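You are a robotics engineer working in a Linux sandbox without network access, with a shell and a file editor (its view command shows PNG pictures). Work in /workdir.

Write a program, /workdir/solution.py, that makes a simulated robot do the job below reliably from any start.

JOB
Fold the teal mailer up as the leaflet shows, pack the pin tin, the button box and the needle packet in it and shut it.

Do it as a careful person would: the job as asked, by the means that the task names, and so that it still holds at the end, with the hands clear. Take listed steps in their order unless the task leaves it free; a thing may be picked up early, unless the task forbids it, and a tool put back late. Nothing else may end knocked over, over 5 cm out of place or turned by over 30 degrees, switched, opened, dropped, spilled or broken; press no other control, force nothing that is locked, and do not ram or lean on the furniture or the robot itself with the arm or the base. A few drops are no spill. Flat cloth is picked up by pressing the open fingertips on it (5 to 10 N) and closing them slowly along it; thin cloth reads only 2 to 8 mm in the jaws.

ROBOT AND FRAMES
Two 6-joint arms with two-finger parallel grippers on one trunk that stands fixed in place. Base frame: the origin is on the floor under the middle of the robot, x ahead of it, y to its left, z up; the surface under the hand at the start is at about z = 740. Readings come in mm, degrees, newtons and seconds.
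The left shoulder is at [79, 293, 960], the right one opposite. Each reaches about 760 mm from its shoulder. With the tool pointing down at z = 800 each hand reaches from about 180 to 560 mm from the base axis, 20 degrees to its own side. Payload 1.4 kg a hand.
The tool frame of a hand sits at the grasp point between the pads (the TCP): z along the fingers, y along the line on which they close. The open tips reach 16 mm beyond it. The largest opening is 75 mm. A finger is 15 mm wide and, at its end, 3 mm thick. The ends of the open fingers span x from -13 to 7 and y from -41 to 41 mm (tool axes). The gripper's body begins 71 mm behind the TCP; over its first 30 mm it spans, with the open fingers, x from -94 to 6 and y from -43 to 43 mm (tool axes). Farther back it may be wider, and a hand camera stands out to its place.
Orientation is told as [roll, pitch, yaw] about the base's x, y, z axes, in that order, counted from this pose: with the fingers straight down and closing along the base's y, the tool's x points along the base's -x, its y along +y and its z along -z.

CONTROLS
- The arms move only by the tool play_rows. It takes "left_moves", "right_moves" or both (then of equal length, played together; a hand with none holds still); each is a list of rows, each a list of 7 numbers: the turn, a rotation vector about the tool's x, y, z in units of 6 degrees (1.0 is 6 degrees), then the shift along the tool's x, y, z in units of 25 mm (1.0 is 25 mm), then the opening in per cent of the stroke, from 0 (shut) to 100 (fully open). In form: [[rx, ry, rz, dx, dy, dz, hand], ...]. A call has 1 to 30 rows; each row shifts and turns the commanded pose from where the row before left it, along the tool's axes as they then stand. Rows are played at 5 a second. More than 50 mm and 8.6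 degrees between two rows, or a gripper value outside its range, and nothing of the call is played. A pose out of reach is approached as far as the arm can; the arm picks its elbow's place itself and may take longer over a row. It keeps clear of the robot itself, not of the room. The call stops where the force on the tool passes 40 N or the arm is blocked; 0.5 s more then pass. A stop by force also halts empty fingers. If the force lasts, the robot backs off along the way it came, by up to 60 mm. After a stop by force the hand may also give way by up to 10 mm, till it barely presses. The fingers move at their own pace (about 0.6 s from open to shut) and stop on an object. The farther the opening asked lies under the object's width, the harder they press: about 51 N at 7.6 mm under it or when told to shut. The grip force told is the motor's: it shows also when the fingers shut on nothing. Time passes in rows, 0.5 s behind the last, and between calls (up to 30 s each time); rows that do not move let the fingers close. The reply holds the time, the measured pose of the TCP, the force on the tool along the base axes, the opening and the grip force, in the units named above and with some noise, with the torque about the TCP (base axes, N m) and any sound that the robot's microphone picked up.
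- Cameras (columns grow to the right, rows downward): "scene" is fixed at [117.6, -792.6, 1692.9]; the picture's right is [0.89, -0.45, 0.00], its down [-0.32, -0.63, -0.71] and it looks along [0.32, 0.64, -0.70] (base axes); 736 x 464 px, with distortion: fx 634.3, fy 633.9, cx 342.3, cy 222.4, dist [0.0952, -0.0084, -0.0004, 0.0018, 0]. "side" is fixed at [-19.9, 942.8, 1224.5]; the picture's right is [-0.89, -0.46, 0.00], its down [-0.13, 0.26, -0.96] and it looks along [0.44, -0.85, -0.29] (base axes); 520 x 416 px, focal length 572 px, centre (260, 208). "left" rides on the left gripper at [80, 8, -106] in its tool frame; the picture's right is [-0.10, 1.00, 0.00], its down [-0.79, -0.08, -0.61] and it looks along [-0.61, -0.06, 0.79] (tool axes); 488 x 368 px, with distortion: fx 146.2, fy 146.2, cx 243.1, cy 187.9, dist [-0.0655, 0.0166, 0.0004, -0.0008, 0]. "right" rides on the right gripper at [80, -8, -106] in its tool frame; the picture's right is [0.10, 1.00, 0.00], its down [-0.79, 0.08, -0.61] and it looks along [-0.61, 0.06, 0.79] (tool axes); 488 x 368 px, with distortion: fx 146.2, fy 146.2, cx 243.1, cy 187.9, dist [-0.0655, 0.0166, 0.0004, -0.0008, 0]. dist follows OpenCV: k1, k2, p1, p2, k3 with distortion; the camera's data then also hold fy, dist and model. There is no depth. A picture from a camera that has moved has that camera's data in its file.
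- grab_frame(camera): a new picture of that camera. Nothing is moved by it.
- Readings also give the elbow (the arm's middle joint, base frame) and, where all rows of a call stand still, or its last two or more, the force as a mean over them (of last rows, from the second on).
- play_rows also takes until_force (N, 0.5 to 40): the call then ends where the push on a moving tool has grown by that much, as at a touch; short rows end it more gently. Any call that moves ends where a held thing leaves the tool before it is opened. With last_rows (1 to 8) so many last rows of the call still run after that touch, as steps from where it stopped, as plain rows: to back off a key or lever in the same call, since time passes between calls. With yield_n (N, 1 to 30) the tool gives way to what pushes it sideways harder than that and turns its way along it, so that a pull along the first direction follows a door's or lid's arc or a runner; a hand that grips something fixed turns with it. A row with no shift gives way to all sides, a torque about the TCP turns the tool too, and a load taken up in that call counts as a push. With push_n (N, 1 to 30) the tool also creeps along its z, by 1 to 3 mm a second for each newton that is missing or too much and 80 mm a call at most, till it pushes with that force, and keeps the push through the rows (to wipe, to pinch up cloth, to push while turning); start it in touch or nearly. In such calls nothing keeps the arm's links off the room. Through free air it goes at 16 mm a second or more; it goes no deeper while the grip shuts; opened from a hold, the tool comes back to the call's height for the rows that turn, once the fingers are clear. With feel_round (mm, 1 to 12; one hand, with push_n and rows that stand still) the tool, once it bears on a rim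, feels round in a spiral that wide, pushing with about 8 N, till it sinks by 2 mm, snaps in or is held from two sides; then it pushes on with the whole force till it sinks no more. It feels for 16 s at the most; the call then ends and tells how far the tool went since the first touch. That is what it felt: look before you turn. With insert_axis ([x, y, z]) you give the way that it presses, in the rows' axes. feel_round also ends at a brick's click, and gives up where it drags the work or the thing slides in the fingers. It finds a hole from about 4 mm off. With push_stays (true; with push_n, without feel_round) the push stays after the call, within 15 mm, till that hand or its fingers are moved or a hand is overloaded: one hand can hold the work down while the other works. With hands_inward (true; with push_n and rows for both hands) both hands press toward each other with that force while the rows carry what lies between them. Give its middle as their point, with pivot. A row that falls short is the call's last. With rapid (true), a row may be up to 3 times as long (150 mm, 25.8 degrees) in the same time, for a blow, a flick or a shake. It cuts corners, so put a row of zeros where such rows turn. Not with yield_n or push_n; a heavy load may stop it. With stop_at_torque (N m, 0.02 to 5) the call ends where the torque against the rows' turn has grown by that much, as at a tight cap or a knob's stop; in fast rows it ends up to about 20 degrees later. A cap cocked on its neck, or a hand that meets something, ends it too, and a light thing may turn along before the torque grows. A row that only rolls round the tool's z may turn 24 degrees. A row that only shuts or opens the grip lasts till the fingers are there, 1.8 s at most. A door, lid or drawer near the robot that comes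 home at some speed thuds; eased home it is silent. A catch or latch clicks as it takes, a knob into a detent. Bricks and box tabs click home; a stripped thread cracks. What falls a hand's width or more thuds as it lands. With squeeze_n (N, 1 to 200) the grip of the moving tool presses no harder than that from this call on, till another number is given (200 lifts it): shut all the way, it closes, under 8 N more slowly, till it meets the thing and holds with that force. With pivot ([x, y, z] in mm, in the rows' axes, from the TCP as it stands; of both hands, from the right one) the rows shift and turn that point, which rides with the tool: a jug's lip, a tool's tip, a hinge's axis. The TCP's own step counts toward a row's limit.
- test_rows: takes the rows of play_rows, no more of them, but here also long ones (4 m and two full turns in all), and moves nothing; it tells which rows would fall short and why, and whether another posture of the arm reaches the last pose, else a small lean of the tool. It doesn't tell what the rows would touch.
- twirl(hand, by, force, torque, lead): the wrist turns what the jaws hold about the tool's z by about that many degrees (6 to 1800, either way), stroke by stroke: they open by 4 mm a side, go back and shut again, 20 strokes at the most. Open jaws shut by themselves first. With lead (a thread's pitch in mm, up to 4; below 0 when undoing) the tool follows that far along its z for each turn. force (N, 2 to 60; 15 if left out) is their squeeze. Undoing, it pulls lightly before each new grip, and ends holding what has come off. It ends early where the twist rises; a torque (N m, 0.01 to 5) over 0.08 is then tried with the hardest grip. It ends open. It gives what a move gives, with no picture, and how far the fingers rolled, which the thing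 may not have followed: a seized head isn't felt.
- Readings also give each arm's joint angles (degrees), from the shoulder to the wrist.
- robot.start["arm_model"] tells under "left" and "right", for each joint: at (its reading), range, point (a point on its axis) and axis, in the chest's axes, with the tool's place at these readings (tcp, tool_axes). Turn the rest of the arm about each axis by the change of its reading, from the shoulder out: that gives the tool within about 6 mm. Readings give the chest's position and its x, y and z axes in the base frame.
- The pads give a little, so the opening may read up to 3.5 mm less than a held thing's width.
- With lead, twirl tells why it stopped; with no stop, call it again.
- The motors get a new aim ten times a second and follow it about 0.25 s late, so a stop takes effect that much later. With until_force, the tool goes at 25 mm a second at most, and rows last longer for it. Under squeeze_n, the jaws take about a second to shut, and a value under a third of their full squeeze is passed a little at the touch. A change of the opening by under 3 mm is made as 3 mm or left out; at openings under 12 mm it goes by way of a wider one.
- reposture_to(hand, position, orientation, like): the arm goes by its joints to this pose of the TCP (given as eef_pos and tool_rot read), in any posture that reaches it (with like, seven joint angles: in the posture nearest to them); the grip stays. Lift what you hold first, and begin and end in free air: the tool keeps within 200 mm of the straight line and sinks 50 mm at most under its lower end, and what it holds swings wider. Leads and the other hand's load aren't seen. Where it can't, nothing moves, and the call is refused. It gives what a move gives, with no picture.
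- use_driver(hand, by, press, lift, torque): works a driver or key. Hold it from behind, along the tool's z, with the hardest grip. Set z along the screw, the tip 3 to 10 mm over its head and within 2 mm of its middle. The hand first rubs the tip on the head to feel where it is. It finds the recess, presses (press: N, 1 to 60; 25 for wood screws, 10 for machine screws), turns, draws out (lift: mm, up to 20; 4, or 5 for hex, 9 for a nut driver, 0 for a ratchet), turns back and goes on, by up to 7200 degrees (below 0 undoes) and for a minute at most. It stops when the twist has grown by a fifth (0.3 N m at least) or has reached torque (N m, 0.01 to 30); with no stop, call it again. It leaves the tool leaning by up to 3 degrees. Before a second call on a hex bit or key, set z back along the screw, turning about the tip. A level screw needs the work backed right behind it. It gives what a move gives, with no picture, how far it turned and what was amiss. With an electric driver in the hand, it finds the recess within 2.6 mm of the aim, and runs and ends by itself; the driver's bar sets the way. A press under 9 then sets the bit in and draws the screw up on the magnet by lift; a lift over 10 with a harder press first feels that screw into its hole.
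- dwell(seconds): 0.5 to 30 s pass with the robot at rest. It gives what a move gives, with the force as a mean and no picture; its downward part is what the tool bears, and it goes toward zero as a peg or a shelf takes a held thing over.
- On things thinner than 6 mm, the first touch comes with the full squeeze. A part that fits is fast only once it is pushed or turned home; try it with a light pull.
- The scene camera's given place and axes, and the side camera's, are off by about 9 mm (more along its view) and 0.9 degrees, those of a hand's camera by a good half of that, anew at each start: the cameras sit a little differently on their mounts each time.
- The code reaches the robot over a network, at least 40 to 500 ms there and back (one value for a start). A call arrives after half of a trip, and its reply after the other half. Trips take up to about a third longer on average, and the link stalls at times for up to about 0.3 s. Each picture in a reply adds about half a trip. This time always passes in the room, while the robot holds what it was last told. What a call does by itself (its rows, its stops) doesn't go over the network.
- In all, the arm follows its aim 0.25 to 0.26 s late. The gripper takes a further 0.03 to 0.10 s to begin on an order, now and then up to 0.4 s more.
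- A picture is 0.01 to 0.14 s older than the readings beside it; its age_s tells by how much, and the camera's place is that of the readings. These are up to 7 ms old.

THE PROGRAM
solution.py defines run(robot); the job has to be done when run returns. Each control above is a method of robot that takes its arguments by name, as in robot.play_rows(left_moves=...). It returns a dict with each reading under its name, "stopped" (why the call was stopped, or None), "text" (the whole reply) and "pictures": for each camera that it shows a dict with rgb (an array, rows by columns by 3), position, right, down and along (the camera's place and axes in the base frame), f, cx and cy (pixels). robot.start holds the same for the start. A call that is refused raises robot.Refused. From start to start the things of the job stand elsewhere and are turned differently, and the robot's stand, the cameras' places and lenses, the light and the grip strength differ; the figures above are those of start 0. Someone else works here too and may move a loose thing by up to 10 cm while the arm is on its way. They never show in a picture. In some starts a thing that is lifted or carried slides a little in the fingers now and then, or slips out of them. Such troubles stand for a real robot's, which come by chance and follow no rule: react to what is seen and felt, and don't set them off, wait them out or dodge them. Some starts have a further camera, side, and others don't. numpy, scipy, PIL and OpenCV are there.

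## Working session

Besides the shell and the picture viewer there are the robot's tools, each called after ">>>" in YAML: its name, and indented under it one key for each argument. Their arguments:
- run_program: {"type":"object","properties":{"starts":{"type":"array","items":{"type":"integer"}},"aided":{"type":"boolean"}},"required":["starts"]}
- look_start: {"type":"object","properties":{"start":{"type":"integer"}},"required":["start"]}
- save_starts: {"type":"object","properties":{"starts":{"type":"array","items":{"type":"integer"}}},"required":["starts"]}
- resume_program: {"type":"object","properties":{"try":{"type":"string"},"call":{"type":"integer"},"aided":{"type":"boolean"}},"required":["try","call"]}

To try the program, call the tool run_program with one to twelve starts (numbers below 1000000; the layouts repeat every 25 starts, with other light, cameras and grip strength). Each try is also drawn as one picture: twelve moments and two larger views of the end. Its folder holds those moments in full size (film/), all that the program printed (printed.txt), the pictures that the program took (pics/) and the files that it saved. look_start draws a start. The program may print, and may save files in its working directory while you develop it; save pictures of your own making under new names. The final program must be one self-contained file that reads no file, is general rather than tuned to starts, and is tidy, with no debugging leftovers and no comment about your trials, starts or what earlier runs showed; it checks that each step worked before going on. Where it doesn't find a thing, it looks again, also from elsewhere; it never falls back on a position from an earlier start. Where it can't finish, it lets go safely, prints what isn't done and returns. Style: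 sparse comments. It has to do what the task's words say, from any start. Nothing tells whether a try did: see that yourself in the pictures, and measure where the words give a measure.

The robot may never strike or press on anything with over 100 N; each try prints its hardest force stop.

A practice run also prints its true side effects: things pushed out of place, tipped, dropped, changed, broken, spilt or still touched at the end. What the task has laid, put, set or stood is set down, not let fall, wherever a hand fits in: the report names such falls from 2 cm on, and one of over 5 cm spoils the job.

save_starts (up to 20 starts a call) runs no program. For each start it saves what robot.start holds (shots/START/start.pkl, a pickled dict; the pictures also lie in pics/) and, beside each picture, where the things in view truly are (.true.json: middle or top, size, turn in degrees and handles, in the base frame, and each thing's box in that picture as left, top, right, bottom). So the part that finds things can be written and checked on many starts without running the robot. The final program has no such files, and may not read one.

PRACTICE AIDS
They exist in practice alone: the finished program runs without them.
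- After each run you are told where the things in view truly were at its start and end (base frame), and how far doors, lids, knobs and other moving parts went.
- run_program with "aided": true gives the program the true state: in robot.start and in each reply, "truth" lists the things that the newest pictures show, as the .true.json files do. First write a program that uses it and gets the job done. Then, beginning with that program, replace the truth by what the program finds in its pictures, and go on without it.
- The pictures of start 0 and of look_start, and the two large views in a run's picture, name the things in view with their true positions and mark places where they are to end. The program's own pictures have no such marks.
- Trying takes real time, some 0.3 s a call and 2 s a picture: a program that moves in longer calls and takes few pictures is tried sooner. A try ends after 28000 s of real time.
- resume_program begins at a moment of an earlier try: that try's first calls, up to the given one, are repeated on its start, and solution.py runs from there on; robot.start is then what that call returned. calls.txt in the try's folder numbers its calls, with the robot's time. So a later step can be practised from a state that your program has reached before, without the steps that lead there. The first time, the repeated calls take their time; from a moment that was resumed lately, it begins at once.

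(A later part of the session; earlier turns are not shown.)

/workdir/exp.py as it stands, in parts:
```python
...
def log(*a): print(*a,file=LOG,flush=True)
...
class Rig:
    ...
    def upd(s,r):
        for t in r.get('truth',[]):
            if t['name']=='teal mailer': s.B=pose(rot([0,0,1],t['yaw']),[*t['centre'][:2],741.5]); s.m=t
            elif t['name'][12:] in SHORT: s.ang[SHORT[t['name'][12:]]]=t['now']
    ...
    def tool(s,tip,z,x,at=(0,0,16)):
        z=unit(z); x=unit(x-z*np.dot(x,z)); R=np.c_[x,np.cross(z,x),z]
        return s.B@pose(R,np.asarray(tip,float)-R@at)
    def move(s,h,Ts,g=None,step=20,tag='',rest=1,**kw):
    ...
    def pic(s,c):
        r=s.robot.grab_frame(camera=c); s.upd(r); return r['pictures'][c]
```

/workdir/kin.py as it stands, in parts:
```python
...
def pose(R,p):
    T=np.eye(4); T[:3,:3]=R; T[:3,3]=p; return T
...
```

>>> run_program:
  starts: [16]
  aided: true

```text
start 16: the program ran to its end; ended at 64 s after 29 calls; force stops 0; side effects: parcel is still touched; picture: runs/010_start16/film.png
truly, at the start (base frame, mm): teal mailer middle [381.0, -85.0, 741.0], turned -96.0 degrees; pin tin middle [453.0, 193.0, 748.0], turned 127.0 degrees; teal mailer inside top [385.0, -85.0, 743.0], turned -96.0 degrees; button box middle [558.0, 167.0, 748.0], turned -42.0 degrees; needle packet middle [563.0, 77.0, 748.0], turned 71.0 degrees; teal mailer front wall middle [308.0, -77.0, 741.0], turned to -0.0 degrees (shut 90.0, open 0.0); teal mailer left front ear middle [319.0, 17.0, 741.0], turned to -0.0 degrees (shut 90.0, open 0.0); teal mailer right front ear middle [299.0, -172.0, 741.0], turned to -0.0 degrees (shut 90.0, open 0.0); teal mailer left outer wall middle [392.0, 21.0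, 741.0], turned to -0.0 degrees (shut 90.0, open 0.0); teal mailer right outer wall middle [370.0, -190.0, 741.0], turned to -0.0 degrees (shut 90.0, open 0.0); teal mailer back wall middle [455.0, -92.0, 741.0], turned to -0.0 degrees (shut 90.0, open 0.0); teal mailer left wall top middle [395.0, 52.0, 741.0], turned to -0.0 degrees (shut 90.0, open 0.0); teal mailer right wall top middle [367.0, -221.0, 741.0], turned to -0.0 degrees (shut 90.0, open 0.0); teal mailer left back ear middle [463.0, 2.0, 741.0], turned to 0.0 degrees (shut 90.0, open 0.0); teal mailer right back ear middle [444.0, -186.0, 741.0], turned to 0.0 degrees (shut 90.0, open 0.0); teal mailer left inner wall middle [398.0, 81.0, 741.0], turned to -0.0 degrees (shut 90.0, open 0.0)
truly, at the end (base frame, mm): teal mailer middle [375.0, -87.0, 741.0], turned -96.0 degrees; pin tin middle [453.0, 193.0, 748.0], turned 127.0 degrees; teal mailer inside top [379.0, -88.0, 743.0], turned -96.0 degrees; button box middle [558.0, 167.0, 748.0], turned -42.0 degrees; needle packet middle [563.0, 77.0, 748.0], turned 71.0 degrees; teal mailer front wall middle [302.0, -80.0, 745.0], turned to 8.0 degrees (shut 90.0, open 0.0); teal mailer right front ear middle [294.0, -174.0, 745.0], turned to 0.0 degrees (shut 90.0, open 0.0); teal mailer right outer wall middle [364.0, -193.0, 742.0], turned to 0.6 degrees (shut 90.0, open 0.0); teal mailer right wall top middle [361.0, -223.0, 742.0], turned to 0.0 degrees (shut 90.0, open 0.0); teal mailer left front ear middle [313.0, 15.0, 745.0], turned to 0.0 degrees (shut 90.0, open 0.0); teal mailer back wall middle [449.0, -95.0, 742.0], turned to -0.0 degrees (shut 90.0, open 0.0); teal mailer right inner wall middle [358.0, -253.0, 742.0], turned to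 -0.0 degrees (shut 90.0, open 0.0); teal mailer right back ear middle [438.0, -189.0, 742.0], turned to 0.0 degrees (shut 90.0, open 0.0); teal mailer left outer wall middle [386.0, 18.0, 742.0], turned to 0.0 degrees (shut 90.0, open 0.0); teal mailer left wall top middle [389.0, 49.0, 742.0], turned to -0.0 degrees (shut 90.0, open 0.0); teal mailer left back ear middle [457.0, 0.0, 742.0], turned to 0.0 degrees (shut 90.0, open 0.0)
truly, parts that move: teal mailer front wall turns from 90 (shut) to 0 (open) degrees: -0 at the start, -0 to 21.8 on the way, 8 at the end; teal mailer left front ear turns from 90 (shut) to 0 (open) degrees: -0 at the start, -0 to -0 on the way, 0 at the end; teal mailer right front ear turns from 90 (shut) to 0 (open) degrees: -0 at the start, -0 to -0 on the way, 0 at the end; teal mailer left outer wall turns from 90 (shut) to 0 (open) degrees: -0 at the start, -0 to 0.1 on the way, 0 at the end; teal mailer right outer wall turns from 90 (shut) to 0 (open) degrees: -0 at the start, -0 to 0.6 on the way, 0.6 at the end; teal mailer back wall turns from 90 (shut) to 0 (open) degrees: -0 at the start, -0 to -0 on the way, -0 at the end; teal mailer left wall top turns from 90 (shut) to 0 (open) degrees: -0 at the start, -0 to -0 on the way, -0 at the end; teal mailer right wall top turns from 90 (shut) to 0 (open) degrees: -0 at the start, -0 to -0 on the way, 0 at the end
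```

```bash
cd /workdir; cat $(ls -d runs/* | tail -1)/log.txt
```

```text
 r aim [ 35.  -71.5  98.2] tip [ 36.1 -73.4  96.8] F [-1.1  1.6 -0.4] w 75.0 0.0  {} [381, -85, -96, 0]
 r aim [ 35.  -71.5   8.2] tip [ 34.8 -70.5   9.7] F [-0.2 -0.5  0.7] w 75.0 0.0  {} [381, -85, -96, 0]
 r aim [ 35.  -71.5  -9.8] tip [ 35.9 -71.6  -3. ] F [-1.7 -6.4 19.1] w 74.6 0.0  {} [381, -85, -96, 0]
 r aim [ 35.  -69.   -9.7] tip [ 36.2 -69.4  -2.8] F [-2.7 -7.  19.6] w 71.2 0.0  {} [381, -85, -96, 0]
 r aim [ 35.  -67.   -9.6] tip [ 36.4 -68.2  -2.8] F [-3.7 -6.4 20.7] w 67.3 15.4  {} [381, -85, -96, 0]
 r aim [ 35.  -65.   -9.5] tip [ 36.7 -67.7  -2.6] F [-2.7 -7.1 21.6] w 67.3 14.6  {} [381, -85, -96, 0]
 r aim [ 35.  -64.5  -6.4] tip [ 36.7 -67.7   1.4] F [-2.5 -5.  19.9] w 67.1 12.9  {'front': 7.9} [381, -85, -96, 0]
 r aim [ 35.  -64.2  -3.8] tip [ 36.3 -67.6   4.1] F [-2.5 -4.1 18.5] w 66.8 11.5  {'front': 13.8} [381, -85, -96, 0]
 r aim [ 35.  -63.1  -0.7] tip [ 36.1 -66.6   8.1] F [-3.2 -1.6 17.1] w 66.0 7.6  {'front': 21.8} [381, -85, -96, 0]
 r aim [ 35.2 -63.2   1.9] tip [ 36.4 -68.9  11.3] F [ 0.5  1.  12.8] w 59.8 0.1  {'front': 8.0} [383, -85, -96, 0]
 r aim [ 34.9 -57.5   3.4] tip [ 36.4 -64.7  13.1] F [-0.8 -0.9 10.6] w 53.0 0.1  {'front': 8.0} [382, -85, -96, 0]
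 r aim [ 34.9 -54.8   2.1] tip [ 36.6 -62.6  12.6] F [-0.8 -0.7 11.1] w 49.7 0.0  {'front': 8.0} [381, -85, -96, 0]
 r aim [ 34.9 -51.1   0.5] tip [ 36.7 -58.9  10.1] F [-0.9 -0.3  9.8] w 40.6 0.0  {'front': 8.0} [380, -85, -96, 0]
 r aim [ 34.9 -46.6  -1.7] tip [ 36.5 -55.4   8.3] F [-1.5 -1.   9.9] w 31.5 0.0  {'front': 8.0} [379, -85, -96, 0]
 r aim [ 34.8 -41.1  -3.8] tip [ 36.4 -50.1   5.7] F [-0.6 -0.7  8.1] w 18.9 0.1  {'front': 8.0} [377, -85, -96, 0]
 r aim [ 35.1 -69.    7.8] tip [ 35.2 -76.5  17.7] F [-4.1  3.3 14. ] w 74.4 0.1  {'front': 8.0} [378, -85, -96, 0]
8.0
 r aim [ 34.8 -36.5  -5.9] tip [ 36.  -56.2   9.3] F [-2.3  0.2 12.9] w 34.2 0.1  {'front': 8.0} [375, -86, -96, 0]
 r aim [ 34.9 -67.    7.8] tip [ 35.5 -75.4  18.3] F [-3.4  2.1 13.1] w 74.6 0.0  {'front': 8.0} [374, -86, -96, 0]
 r aim [ 35.  -62.7  16.1] tip [ 36.  -70.1  28. ] F [-1.8 -0.8  7.3] w 74.8 0.0  {'front': 8.0} [374, -86, -96, 0]
 r aim [ 35.1 -38.8  -4.8] tip [ 36.6 -55.2  14.4] F [ 0.3 -4.2  7.5] w 32.5 0.0  {'front': 8.0} [375, -86, -96, 0]
 r aim [ 34.  -62.8  16.1] tip [ 34.6 -72.7  29.1] F [-1.5  2.   6.9] w 74.6 0.1  {'front': 8.0} [375, -87, -96, 0]
8.0
```

```bash
cd /workdir; cat > solution.py <<'E'
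import sys; sys.path.insert(0,'/workdir')
from exp import *
def run(robot):
    g=Rig(robot,16); D=np.array([0,0,-1.]); X=np.array([1.,0,0]); Y=np.array([0,1.,0])
    def R(y,z,t,w,x=35):
        T=g.tool([x,y,z],rot(X,-t)@D,X,at=(0,0,16))
        s=np.sign(T[:3,1]@g.B[:3,1])
        return T@pose(np.eye(3),[0,-s*w/2,0])
    P=lambda w:w/0.75
    g.move('right',R(-34,100,-2.8,75),100)
    g.pic('right')
    g.move('right',R(-34,10,-2.8,75),100)
    g.move('right',R(-34,-6,-2.8,75),100,step=5)
    g.pic('right')
    for k in range(2):
        g.move('right',R(-34,-6,-2.8,66),[P(55)],step=3,rest=4,squeeze_n=12)
        g.move('right',R(-34,-6,14,64),[P(50)],step=3,rest=2)
        if k: break
        g.move('right',R(-34,-6,14,75),[100],step=6,rest=2)
        g.move('right',R(-34,-6,-2.8,75),[100],step=6,rest=2)
    for t,w in ((22,58),(22,48),(22,38),(22,28),(22,18),(22,8)):
        g.move('right',R(-36,-6,t,w),[P(w-4)],step=3,rest=2)
    g.pic('right'); g.pic('scene')
    g.move('right',R(-36,-6,22,60),[80],step=6,rest=2)
    r=robot.dwell(seconds=10); g.upd(r); log(g.ang['front'])
    g.move('right',R(-36,-6,40,60),[80],step=6,rest=2,squeeze_n=200)
    g.move('right',R(-36,-6,40,10),[P(10)],step=3,rest=4)
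    g.move('right',R(-36,-6,40,60),[80],step=6,rest=2)
    r=robot.dwell(seconds=30); g.upd(r); log(g.ang['front'])
    g.pic('right'); g.pic('scene')
E
```

```text
(no output)
```

>>> run_program:
  starts: [16]
  aided: true

```text
start 16: the program ran to its end; ended at 84 s after 27 calls; force stops 0; side effects: parcel is still touched; picture: runs/011_start16/film.png
truly, at the start (base frame, mm): teal mailer middle [381.0, -85.0, 741.0], turned -96.0 degrees; pin tin middle [453.0, 193.0, 748.0], turned 127.0 degrees; teal mailer inside top [385.0, -85.0, 743.0], turned -96.0 degrees; button box middle [558.0, 167.0, 748.0], turned -42.0 degrees; needle packet middle [563.0, 77.0, 748.0], turned 71.0 degrees; teal mailer front wall middle [308.0, -77.0, 741.0], turned to -0.0 degrees (shut 90.0, open 0.0); teal mailer left front ear middle [319.0, 17.0, 741.0], turned to -0.0 degrees (shut 90.0, open 0.0); teal mailer right front ear middle [299.0, -172.0, 741.0], turned to -0.0 degrees (shut 90.0, open 0.0); teal mailer left outer wall middle [392.0, 21.0, 741.0], turned to -0.0 degrees (shut 90.0, open 0.0); teal mailer right outer wall middle [370.0, -190.0, 741.0], turned to -0.0 degrees (shut 90.0, open 0.0); teal mailer back wall middle [455.0, -92.0, 741.0], turned to -0.0 degrees (shut 90.0, open 0.0); teal mailer left wall top middle [395.0, 52.0, 741.0], turned to -0.0 degrees (shut 90.0, open 0.0); teal mailer right wall top middle [367.0, -221.0, 741.0], turned to -0.0 degrees (shut 90.0, open 0.0); teal mailer left back ear middle [463.0, 2.0, 741.0], turned to 0.0 degrees (shut 90.0, open 0.0); teal mailer right back ear middle [444.0, -186.0, 741.0], turned to 0.0 degrees (shut 90.0, open 0.0); teal mailer left inner wall middle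 [398.0, 81.0, 741.0], turned to -0.0 degrees (shut 90.0, open 0.0)
truly, at the end (base frame, mm): teal mailer middle [381.0, -88.0, 741.0], turned -96.0 degrees; pin tin middle [453.0, 193.0, 748.0], turned 127.0 degrees; teal mailer inside top [385.0, -89.0, 743.0], turned -96.0 degrees; button box middle [558.0, 167.0, 748.0], turned -42.0 degrees; needle packet middle [563.0, 77.0, 748.0], turned 71.0 degrees; teal mailer front wall middle [308.0, -81.0, 744.0], turned to 5.6 degrees (shut 90.0, open 0.0); teal mailer right front ear middle [300.0, -175.0, 744.0], turned to 0.0 degrees (shut 90.0, open 0.0); teal mailer right outer wall middle [371.0, -194.0, 742.0], turned to 0.8 degrees (shut 90.0, open 0.0); teal mailer right wall top middle [367.0, -224.0, 742.0], turned to 0.0 degrees (shut 90.0, open 0.0); teal mailer left front ear middle [319.0, 14.0, 744.0], turned to 0.0 degrees (shut 90.0, open 0.0); teal mailer back wall middle [455.0, -96.0, 742.0], turned to -0.0 degrees (shut 90.0, open 0.0); teal mailer right back ear middle [444.0, -190.0, 742.0], turned to 0.0 degrees (shut 90.0, open 0.0); teal mailer right inner wall middle [364.0, -254.0, 743.0], turned to -0.0 degrees (shut 90.0, open 0.0); teal mailer left outer wall middle [392.0, 17.0, 742.0], turned to 0.1 degrees (shut 90.0, open 0.0); teal mailer left wall top middle [395.0, 48.0, 742.0], turned to -0.1 degrees (shut 90.0, open 0.0); teal mailer left back ear middle [463.0, -1.0, 742.0], turned to 0.1 degrees (shut 90.0, open 0.0)
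truly, parts that move: teal mailer front wall turns from 90 (shut) to 0 (open) degrees: -0 at the start, -0 to 21.1 on the way, 5.6 at the end; teal mailer left front ear turns from 90 (shut) to 0 (open) degrees: -0 at the start, -0 to -0 on the way, 0 at the end; teal mailer right front ear turns from 90 (shut) to 0 (open) degrees: -0 at the start, -0 to -0 on the way, 0 at the end; teal mailer left outer wall turns from 90 (shut) to 0 (open) degrees: -0 at the start, -0 to 0.1 on the way, 0.1 at the end; teal mailer right outer wall turns from 90 (shut) to 0 (open) degrees: -0 at the start, -0 to 0.8 on the way, 0.8 at the end; teal mailer back wall turns from 90 (shut) to 0 (open) degrees: -0 at the start, -0 to 0.2 on the way, -0 at the end; teal mailer left wall top turns from 90 (shut) to 0 (open) degrees: -0 at the start, -0.1 to -0 on the way, -0.1 at the end; teal mailer right wall top turns from 90 (shut) to 0 (open) degrees: -0 at the start, -0 to -0 on the way, 0 at the end
```

```bash
cd /workdir; cat $(ls -d runs/* | tail -1)/log.txt
```

```text
 r aim [ 35.  -71.5  98.2] tip [ 35.7 -72.9  97.6] F [-1.1  1.6 -0.4] w 75.0 0.0  {} [381, -85, -96, 0]
 r aim [ 35.  -71.5   8.2] tip [ 34.8 -69.8   9.7] F [-0.1 -0.7  0.8] w 75.0 0.0  {} [381, -85, -96, 0]
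 r aim [ 35.  -71.5  -7.8] tip [ 36.3 -71.6  -2.5] F [-1.  -5.2 14.9] w 74.8 0.0  {} [381, -85, -96, 0]
 r aim [ 35.  -67.   -7.6] tip [ 36.6 -67.8  -2.1] F [-1.5 -5.5 14.1] w 67.2 11.5  {} [381, -85, -96, 0]
 r aim [ 35.  -65.    1.7] tip [ 36.7 -68.2   8.2] F [-0.6 -3.8 11.9] w 63.6 7.2  {'front': 21.1} [381, -85, -96, 0]
 r aim [ 35.  -70.4   3.1] tip [ 36.2 -73.2   9.7] F [-2.3  0.1 13.7] w 74.4 0.1  {'front': 4.3} [381, -85, -96, 0]
 r aim [ 35.1 -72.4  -7.8] tip [ 37.1 -74.7  -2.1] F [-3.1 -3.5 16.4] w 74.4 0.0  {'front': 4.3} [382, -85, -96, 0]
 r aim [ 34.9 -66.   -7.6] tip [ 37.4 -69.2  -1.5] F [-2.5 -3.8 15.6] w 63.7 11.5  {'front': 4.8} [381, -85, -96, 0]
 r aim [ 35.2 -67.    1.7] tip [ 37.  -69.9   7.4] F [ 0.9 -1.4  8.2] w 50.4 0.0  {'front': 5.6} [383, -85, -96, 0]
 r aim [ 35.  -62.9   4.9] tip [ 37.  -69.3  11.8] F [ 0.5 -0.8  7.2] w 53.0 0.0  {'front': 5.6} [383, -85, -96, 0]
 r aim [ 34.8 -56.3   3. ] tip [ 37.  -64.2   9.9] F [-0.8 -1.6  7.4] w 43.4 0.1  {'front': 5.6} [381, -85, -96, 0]
 r aim [ 34.9 -52.6   1.1] tip [ 36.8 -60.6   8.3] F [-0.5 -0.9  7.9] w 33.7 0.2  {'front': 5.6} [380, -85, -96, 0]
 r aim [ 34.8 -47.   -0.8] tip [ 37.  -56.1   6.3] F [-0.1 -1.5  6.8] w 24.3 0.0  {'front': 5.6} [378, -85, -96, 0]
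 r aim [ 34.9 -43.4  -2.6] tip [ 36.9 -52.3   4.6] F [ 0.1 -2.   7.2] w 14.8 0.0  {'front': 5.6} [377, -85, -96, 0]
 r aim [ 34.8 -37.7  -4.5] tip [ 36.6 -48.6   2.5] F [-1.3 -2.   5.3] w 3.6 0.0  {'front': 5.6} [375, -85, -96, 0]
 r aim [ 34.1 -64.9   5.2] tip [ 35.4 -74.8  13.8] F [-1.8  0.1  9. ] w 59.9 0.0  {'front': 5.6} [376, -86, -96, 0]
5.6
 r aim [ 35.1 -60.   13.3] tip [ 35.6 -69.5  23.9] F [ 1.9 -3.3  3.9] w 60.1 0.1  {'front': 5.6} [377, -86, -96, 0]
 r aim [ 34.4 -43.9  -2.8] tip [ 34.5 -52.4   7.3] F [ 0.7 -2.8  4.2] w 10.0 0.0  {'front': 5.6} [381, -87, -96, 0]
 r aim [ 34.  -59.1  13.3] tip [ 33.2 -70.5  24.4] F [-2.   2.2  3.6] w 59.8 0.0  {'front': 5.6} [381, -88, -96, 0]
5.6
```

```bash
cd /workdir; ls; cat exp.py; cat solution.py
```

```text
__pycache__
exp.py
kin.py
pics
runs
shots
solution.py
start0
tmp
tools.py
vis.py
import sys,pickle; sys.path.insert(0,'/workdir/tmp')
from vis import *
np.set_printoptions(precision=1,suppress=True,linewidth=220)
LOG=open('log.txt','w')
def log(*a): print(*a,file=LOG,flush=True)
def unit(v): v=np.asarray(v,float); return v/np.linalg.norm(v)
SHORT={'front wall':'front','back wall':'back','lid':'lid','tuck flap':'tuck'}
for s_,S_ in(('left','L'),('right','R')): SHORT.update({s_+' front ear':'fear'+S_,s_+' back ear':'bear'+S_,s_+' outer wall':'outer'+S_,s_+' wall top':'top'+S_,s_+' inner wall':'inner'+S_,s_+' lid wing':'wing'+S_})
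class Rig:
    def __init__(s,robot,start):
        s.robot=robot; s.r=robot.start; s.H=('left','right'); s.n=0
        st=pickle.load(open(f'/workdir/shots/{start}/start.pkl','rb'))
        s.ch={h:Chain(st,h) for h in s.H}; s.cmd={h:read_pose(s.r,h) for h in s.H}; s.g={h:100 if s.r[h+'_gripper_width']>70 else 0 for h in s.H}
        c=pickle.load(open('/workdir/tmp/cal0.pkl','rb')); s.cal={h:c[start,h] for h in s.H}
        s.ang={}; s.upd(s.r); s.aim={h:s.true(h) for h in s.H}
    def upd(s,r):
        for t in r.get('truth',[]):
            if t['name']=='teal mailer': s.B=pose(rot([0,0,1],t['yaw']),[*t['centre'][:2],741.5]); s.m=t
            elif t['name'][12:] in SHORT: s.ang[SHORT[t['name'][12:]]]=t['now']
    def q(s,h): return np.radians(np.array(s.r[h+'_joint angles'])[J])
    def true(s,h):
        q=s.q(h); return s.ch[h].fk(q+np.radians(s.cal[h][6:]))@inv(s.ch[h].fk(q))@read_pose(s.r,h)
    def tocmd(s,h,T):
        q,e=s.ch[h].ik(T,s.q(h))
        if e>1: log('  IK',h,e,np.degrees(q))
        return s.ch[h].fk(q-np.radians(s.cal[h][6:]))@inv(s.ch[h].fk(q))@T
    def tool(s,tip,z,x,at=(0,0,16)):
        z=unit(z); x=unit(x-z*np.dot(x,z)); R=np.c_[x,np.cross(z,x),z]
        return s.B@pose(R,np.asarray(tip,float)-R@at)
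    def move(s,h,Ts,g=None,step=20,tag='',rest=1,**kw):
        if isinstance(Ts,np.ndarray): Ts=[Ts]
        g=s.g[h] if g is None else g; rows=[]
        g0=s.g[h]
        for k,T in enumerate(Ts):
            g1=g[k] if np.ndim(g) else g
            if not np.ndim(g): g0=g
            A=s.cmd[h]; Tc=s.tocmd(h,T)
            n=int(max(np.linalg.norm(Tc[:3,3]-A[:3,3])/step,np.degrees(np.linalg.norm(logr(A[:3,:3].T@Tc[:3,:3])))/min(8,step*.7)))+1
            P=[interp(A,Tc,i/n) for i in range(n+1)]; rows+=[row(P[i],P[i+1],g0+(g1-g0)*(i+1)/n) for i in range(n)]; s.cmd[h]=Tc; g0=g1
        g=g0
        rows+=[[0]*6+[g]]*rest; s.g[h]=g; s.aim[h]=Ts[-1]
        for i in range(0,len(rows),30):
            s.r=s.robot.play_rows(**{h+'_moves':rows[i:i+30]},**kw); s.upd(s.r)
            if s.r['stopped'] or 'short' in s.r['text']: log('  STOP',s.r['stopped'],[l for l in s.r['text'].split('\n') if 'short' in l]); s.cmd[h]=read_pose(s.r,h); break
        T=inv(s.B)@s.true(h); A=inv(s.B)@Ts[-1]
        snd=[l for l in s.r['text'].split('\n') if 'sound' in l or 'hear' in l or 'click' in l]
        log(tag,h[0],'aim',apply(A,[0,0,16]),'tip',apply(T,[0,0,16]),'F',s.B[:3,:3].T@s.r[h+'_contact_force'],'w',s.r[h+'_gripper_width'],s.r[h+'_finger_force'],snd or '',{k:v for k,v in s.ang.items() if abs(v)>0.9},[int(v) for v in (*s.m['centre'][:2],s.m['yaw'],s.m['tilt'])])
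    def pic(s,c):
        r=s.robot.grab_frame(camera=c); s.upd(r); return r['pictures'][c]
import sys; sys.path.insert(0,'/workdir')
from exp import *
def run(robot):
    g=Rig(robot,16); D=np.array([0,0,-1.]); X=np.array([1.,0,0]); Y=np.array([0,1.,0])
    def R(y,z,t,w,x=35):
        T=g.tool([x,y,z],rot(X,-t)@D,X,at=(0,0,16))
        s=np.sign(T[:3,1]@g.B[:3,1])
        return T@pose(np.eye(3),[0,-s*w/2,0])
    P=lambda w:w/0.75
    g.move('right',R(-34,100,-2.8,75),100)
    g.pic('right')
    g.move('right',R(-34,10,-2.8,75),100)
    g.move('right',R(-34,-6,-2.8,75),100,step=5)
    g.pic('right')
    for k in range(2):
        g.move('right',R(-34,-6,-2.8,66),[P(55)],step=3,rest=4,squeeze_n=12)
        g.move('right',R(-34,-6,14,64),[P(50)],step=3,rest=2)
        if k: break
        g.move('right',R(-34,-6,14,75),[100],step=6,rest=2)
        g.move('right',R(-34,-6,-2.8,75),[100],step=6,rest=2)
    for t,w in ((22,58),(22,48),(22,38),(22,28),(22,18),(22,8)):
        g.move('right',R(-36,-6,t,w),[P(w-4)],step=3,rest=2)
    g.pic('right'); g.pic('scene')
    g.move('right',R(-36,-6,22,60),[80],step=6,rest=2)
    r=robot.dwell(seconds=10); g.upd(r); log(g.ang['front'])
    g.move('right',R(-36,-6,40,60),[80],step=6,rest=2,squeeze_n=200)
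    g.move('right',R(-36,-6,40,10),[P(10)],step=3,rest=4)
    g.move('right',R(-36,-6,40,60),[80],step=6,rest=2)
    r=robot.dwell(seconds=30); g.upd(r); log(g.ang['front'])
    g.pic('right'); g.pic('scene')
```

```bash
cd /workdir; cat kin.py; cat vis.py; cat tools.py; cat tmp/fit1.py
```

```text
import numpy as np
from scipy.spatial.transform import Rotation as Rot
DOWN=np.diag([-1.,1.,-1.])
def rv(v): return Rot.from_rotvec(v).as_matrix()
def rot(axis,deg):
    a=np.asarray(axis,float); return rv(a/np.linalg.norm(a)*np.radians(deg))
def logr(R): return Rot.from_matrix(R).as_rotvec()
def pose(R,p):
    T=np.eye(4); T[:3,:3]=R; T[:3,3]=p; return T
def inv(T): return pose(T[:3,:3].T,-T[:3,:3].T@T[:3,3])
def rpy(a): return Rot.from_euler('xyz',a,degrees=True).as_matrix()@DOWN
def to_rpy(R): return Rot.from_matrix(R@DOWN).as_euler('xyz',degrees=True)
def read_pose(r,h): return pose(rpy(r[h+'_tool_rot']),r[h+'_eef_pos'])
J=[0,1,3,4,5,6]
class Chain:
    def __init__(s,start,h):
        m=start['arm_model'][h]
        s.q0=np.radians(np.array(m['at'])[J]); s.lim=np.radians(np.array(m['range'])[J])
        s.pt=np.array(m['point'])[J]+[0,0,960.]; s.ax=np.array(m['axis'])[J]; s.ax/=np.linalg.norm(s.ax,axis=1)[:,None]
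        u,_,v=np.linalg.svd(np.array(m['tool_axes']).T)
        s.T0=pose(u@v,np.array(m['tcp'])+[0,0,960.])
        s.K=[np.array([[0,-a[2],a[1]],[a[2],0,-a[0]],[-a[1],a[0],0]]) for a in s.ax]
        s.K2=[k@k for k in s.K]
    def fk(s,q,full=False):
        R=np.eye(3); p=np.zeros(3); ax=[];pt=[];Ts=[]
        for i in range(6):
            ax.append(R@s.ax[i]); pt.append(R@s.pt[i]+p)
            d=q[i]-s.q0[i]; Ri=np.eye(3)+np.sin(d)*s.K[i]+(1-np.cos(d))*s.K2[i]
            p=p+R@(s.pt[i]-Ri@s.pt[i]); R=R@Ri
            if full: Ts.append(pose(R,p))
        T=pose(R,p)@s.T0
        return (T,np.array(ax),np.array(pt),Ts) if full else T
    def ik(s,T,q=None,n=40):
        q=s.q0.copy() if q is None else q.copy()
        for _ in range(n):
            F,ax,pt,_=s.fk(q,True)
            e=np.r_[T[:3,3]-F[:3,3],200*logr(T[:3,:3]@F[:3,:3].T)]
            if np.linalg.norm(e)<0.05: break
            Jm=np.c_[np.cross(ax,F[:3,3]-pt),200*ax].T
            dq=Jm.T@np.linalg.solve(Jm@Jm.T+25*np.eye(6),e)
            dq*=min(1,0.4/np.abs(dq).max())
            q=np.clip(q+dq,s.lim[:,0],s.lim[:,1])
        return q,np.linalg.norm(e)
    def margin(s,q): return np.degrees(np.minimum(q-s.lim[:,0],s.lim[:,1]-q)).min()
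def interp(A,B,t):
    return pose(A[:3,:3]@rv(t*logr(A[:3,:3].T@B[:3,:3])),A[:3,3]+t*(B[:3,3]-A[:3,3]))
def row(A,B,g):
    D=inv(A)@B
    return [*map(float,np.degrees(logr(D[:3,:3]))/6),*map(float,D[:3,3]/25),float(g)]
import numpy as np, cv2
from kin import *
TH=1.5
def _arc(cx,cy,r,a0,a1,n): return [(cx+r*np.cos(a),cy+r*np.sin(a)) for a in np.radians(np.linspace(a0,a1,n))]
def _mirror(p,sx=1,sy=1): return [(sx*x,sy*y) for x,y in p]
def _sym(p): return list(p)+_mirror(p,-1)[::-1]
def make_panels():
    P={}
    P['base']=(None,(0,0),(1,0),_sym([(78.3,-46.5),(78.3,46.5)]))
    P['front']=('base',(0,-46.5),(-1,0),_sym(_arc(0,-101.5,10.6,90,0,5)+[(75,-101.5),(75,-46.5)]))
    P['back']=('base',(0,46.5),(1,0),_sym([(75,46.5),(75,101.5)]))
    P['lid']=('back',(0,101.5),(1,0),_sym([(67,101.5),(67,191.3)]))
    P['tuck']=('lid',(0,191.3),(1,0),_sym([(62.5,191.3)]+_arc(40.5,218,22,0,90,6)))
    ear=[(75,50),(114,50),(117.2,53.5),(117.2,83.5),(92,98.6),(75,99.2)]
    wing=[(67,103.5),(80,107),(95,118.5),(105,129),(113,143),(113,169),(67,185)]
    for s,n in ((-1,'L'),(1,'R')):
        P['fear'+n]=('front',(75*s,0),(0,-s),_mirror(ear,s,-1))
        P['bear'+n]=('back',(75*s,0),(0,-s),_mirror(ear,s))
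        P['outer'+n]=('base',(78.3*s,0),(0,-s),_mirror([(78.3,-48),(133.4,-48),(133.4,48),(78.3,48)],s))
        P['top'+n]=('outer'+n,(133.4*s,0),(0,-s),_mirror([(133.4,-43.9),(140.2,-43.9),(140.2,43.9),(133.4,43.9)],s))
        P['inner'+n]=('top'+n,(140.2*s,0),(0,-s),_mirror([(140.2,-43.9),(193,-41),(193,41),(140.2,43.9)],s))
        P['wing'+n]=('lid',(67*s,0),(0,-s),_mirror(wing,s))
    out={}
    for n,(par,pt,ax,poly) in P.items():
        poly=np.array(poly,float); poly=poly[np.linalg.norm(poly-np.roll(poly,1,0),axis=1)>1e-6]
        if cv2.contourArea(poly.astype(np.float32),True)<0: poly=poly[::-1]
        out[n]=dict(parent=par,pt=np.array([*pt,0.]),ax=np.array([*ax,0.]),poly=poly)
    return out
PAN=make_panels(); NAMES=list(PAN); HINGES=NAMES[1:]
def frames(B,ang):
    F={'base':B}
    for n in HINGES:
        p=PAN[n]; R=rot(p['ax'],ang.get(n,0.)); F[n]=F[p['parent']]@pose(R,p['pt']-R@p['pt'])
    return F
def inside(poly,xy):
    a=poly; b=np.roll(poly,-1,0); x=xy[:,:1]; y=xy[:,1:2]
    c=((a[:,1]>y)!=(b[:,1]>y))&(x<a[:,0]+(y-a[:,1])*(b[:,0]-a[:,0])/(b[:,1]-a[:,1]+1e-12))
    return c.sum(1)%2==1
def edge_samples(step=5):
    pts=[];nrm=[];own=[];seg=[]
    for i,n in enumerate(NAMES):
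        poly=PAN[n]['poly']
        for j,(a,b) in enumerate(zip(poly,np.roll(poly,-1,0))):
            L=np.linalg.norm(b-a); k=max(1,int(L/step)); d=(b-a)/L; o=np.array([d[1],-d[0]])
            p=a+np.outer((np.arange(k)+.5)/k,b-a)
            free=np.ones(k,bool)
            for m in NAMES:
                if m!=n and (PAN[m]['parent']==n or PAN[n]['parent']==m): free&=~inside(PAN[m]['poly'],p+0.5*o)
            for x in p[free]: pts.append([*x,0]); nrm.append([*o,0]); own.append(i); seg.append(j)
    return np.array(pts),np.array(nrm),np.array(own),np.array(seg)
EP,EN,EO,ES=edge_samples()
def cam_pose(p):
    u,_,v=np.linalg.svd(np.c_[p['right'],p['down'],p['along']]); return pose(u@v,p['position'])
def to_px(p,X):
    z=np.maximum(X[...,2],1e-3); x=X[...,0]/z; y=X[...,1]/z
    if 'dist' in p:
        k1,k2,p1,p2,k3=p['dist']; r=np.minimum(x*x+y*y,9); g=1+k1*r+k2*r*r+k3*r**3
        x,y=x*g+2*p1*x*y+p2*(r+2*x*x), y*g+p1*(r+2*y*y)+2*p2*x*y
    return np.stack([p['f']*x+p['cx'],p.get('fy',p['f'])*y+p['cy']],-1)
def apply(T,X): return np.asarray(X,float)@T[:3,:3].T+T[:3,3]
def proj(p,C,X): return to_px(p,apply(inv(C),X))
def sample(im,uv):
    uv=uv.astype(np.float32); return cv2.remap(im,uv[...,0],uv[...,1],cv2.INTER_LINEAR,borderMode=cv2.BORDER_REPLICATE)
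def draw(p,C,F,s=2,col=(255,255,0)):
    im=cv2.resize(p['rgb'],None,fx=s,fy=s,interpolation=cv2.INTER_CUBIC)
    for n in NAMES:
        poly=PAN[n]['poly']; side=np.sign(apply(inv(F[n]),C[:3,3])[2])
        pts=np.concatenate([np.linspace(a,b,6,endpoint=False) for a,b in zip(poly,np.roll(poly,-1,0))])
        X=apply(inv(C)@F[n],np.c_[pts,np.full(len(pts),TH*side)]); uv=(to_px(p,X)+.5)*s-.5
        for i in range(len(uv)):
            j=(i+1)%len(uv)
            if min(X[i,2],X[j,2])>10 and np.abs(uv[[i,j]]).max()<4000: cv2.line(im,tuple((uv[i]*8).astype(int)),tuple((uv[j]*8).astype(int)),col,1,cv2.LINE_AA,3)
    return im
import pickle, json, numpy as np, cv2
def load(s): return pickle.load(open(f'/workdir/shots/{s}/start.pkl','rb'))
def truth(s):
    out={}
    for c in ['scene','left','right','side']:
        try:
            for t in json.load(open(f'/workdir/shots/{s}/pics/000_{c}.true.json'))['things']: out[t['name']]=t
        except FileNotFoundError: pass
    return out
def save(name,rgb): cv2.imwrite('/workdir/tmp/'+name, rgb[...,::-1])
def project(p,P):
    P=np.asarray(P,float); d=P-p['position']
    x=d@p['right']; y=d@p['down']; z=d@p['along']
    x=x/z;y=y/z
    if 'dist' in p:
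        k1,k2,p1,p2,k3=p['dist']; r=x*x+y*y; g=1+k1*r+k2*r*r+k3*r**3
        x,y=x*g+2*p1*x*y+p2*(r+2*x*x), y*g+p1*(r+2*y*y)+2*p2*x*y
    return np.stack([p['f']*x+p['cx'],p.get('fy',p['f'])*y+p['cy']],-1)
def rect(p,c,yaw,xr=(-220,220),yr=(-130,260),s=3,z=743):
    xs=np.arange(xr[0],xr[1],1/s); ys=np.arange(yr[1],yr[0],-1/s)
    X,Y=np.meshgrid(xs,ys); a=np.radians(yaw)
    P=np.stack([c[0]+X*np.cos(a)-Y*np.sin(a),c[1]+X*np.sin(a)+Y*np.cos(a),X*0+z],-1)
    uv=project(p,P).astype(np.float32)
    return cv2.remap(p['rgb'],uv[...,0],uv[...,1],cv2.INTER_CUBIC)
import sys; sys.path.insert(0,'/workdir')
from tools import load,truth,save,pickle
from vis import *
def measure(p,C,X,N,R):
    f=p['rgb'].astype(np.float32)
    uv=proj(p,C,X); n=proj(p,C,X+N*0.5)-uv; t=proj(p,C,X+np.cross([0,0,1],N)*0.5)-uv
    t/=np.linalg.norm(t,axis=1)[:,None]+1e-9; m=np.c_[t[:,1],-t[:,0]]; m*=np.sign((m*n).sum(1))[:,None]
    ds=np.arange(-R-3,R+3.01,0.5)
    prof=sum(sample(f,uv[:,None]+ds[None,:,None]*m[:,None]+k*t[:,None]) for k in(-1,0,1))/3
    s=prof[...,1]-prof[...,0]; tot=prof.sum(-1)/3+8
    w=5
    si=s[:,:-2*w]; so=s[:,2*w:]; 
    g=np.zeros_like(si); g=(s[:,w-1:-w-1]-s[:,w+1:len(ds)-w+1])
    ok=(si/tot[:,:-2*w]>0.25)&(so/tot[:,2*w:]<-0.03)&(tot[:,2*w:]>0.6*tot[:,:-2*w])
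    sc=np.where(ok,g*np.exp(-0.5*(ds[w:-w]/(R*0.8))**2),0)
    k=sc.argmax(1); i=np.arange(len(k)); good=sc[i,k]>2
    seg=s[i[:,None],k[:,None]+np.arange(2*w+1)]
    a=np.clip((seg-seg[:,-1:])/(seg[:,:1]-seg[:,-1:]+1e-6),0,1)
    d=ds[k]+(a.sum(1)-0.5)*0.5+0.24
    H,W=f.shape[:2]; z=apply(inv(C),X)[:,2]
    good&=(z>10)&(uv[:,0]>3)&(uv[:,0]<W-4)&(uv[:,1]>3)&(uv[:,1]<H-4)
    return uv,m,d,good
def fitcam(p,B,C0=None,Rs=(25,18,12,8,5,3,2,2)):
    C=cam_pose(p) if C0 is None else C0; C0=C.copy(); tot=np.zeros(6)
    X=apply(B,EP+[0,0,TH]); N=EN@B[:3,:3].T
    for R in Rs:
        uv,m,d,good=measure(p,C,X,N,R)
        Jm=np.zeros((len(X),6))
        for k in range(6):
            e=np.zeros(6); e[k]=1e-2
            Jm[:,k]=((proj(p,C@pose(rv(np.radians(e[3:])),e[:3]),X)-uv)*m).sum(1)/1e-2
        x=np.zeros(6); P=np.diag([1/10**2]*3+[1/4**2]*3)
        for it in range(6):
            r=d-Jm@x; sg=max(0.3,R/5); w=good/(1+(r/sg)**2)**(1 if it else 0)/sg**2/4
            Hs=Jm.T@(w[:,None]*Jm)+P
            x=np.linalg.solve(Hs,Jm.T@(w*d)-P@tot)
        tot+=x; C=C@pose(rv(np.radians(x[3:])),x[:3])
    r=d-Jm@x
    return C,Hs,good,r
if __name__=='__main__':
  np.set_printoptions(precision=1,suppress=True,linewidth=200)
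  res={}
  for s in (4,7,16):
    st,o=pickle.load(open(f'/workdir/runs/005_start{s}/cal.pkl','rb'))
    m=truth(s)['teal mailer']; B=pose(rot([0,0,1],m['yaw']),[*m['centre'][:2],741.5]); ims=[]
    for h,r,p,T in o:
        C,Hs,good,rr=fitcam(p,B); C0=cam_pose(p); M=read_pose(r,h); Tt=C@inv(C0)@M
        if s==4: print(h,good.sum(),(np.abs(rr[good])<1).mean().round(2),np.median(np.abs(rr[good])).round(2),'tip',Tt[:3,3]-M[:3,3],'rot',np.degrees(logr(C[:3,:3]@C0[:3,:3].T)),'sd',np.sqrt(np.diag(np.linalg.inv(Hs))))
        ims.append(draw(p,C,frames(B,{}),1)); res.setdefault((s,h),[]).append((r,T,C0,C,Hs,good,rr))
    if s==4: save('g.png',np.vstack([np.hstack(ims[i:i+4]) for i in (0,4,20)]))
  pickle.dump(res,open('/workdir/tmp/res.pkl','wb'))
```

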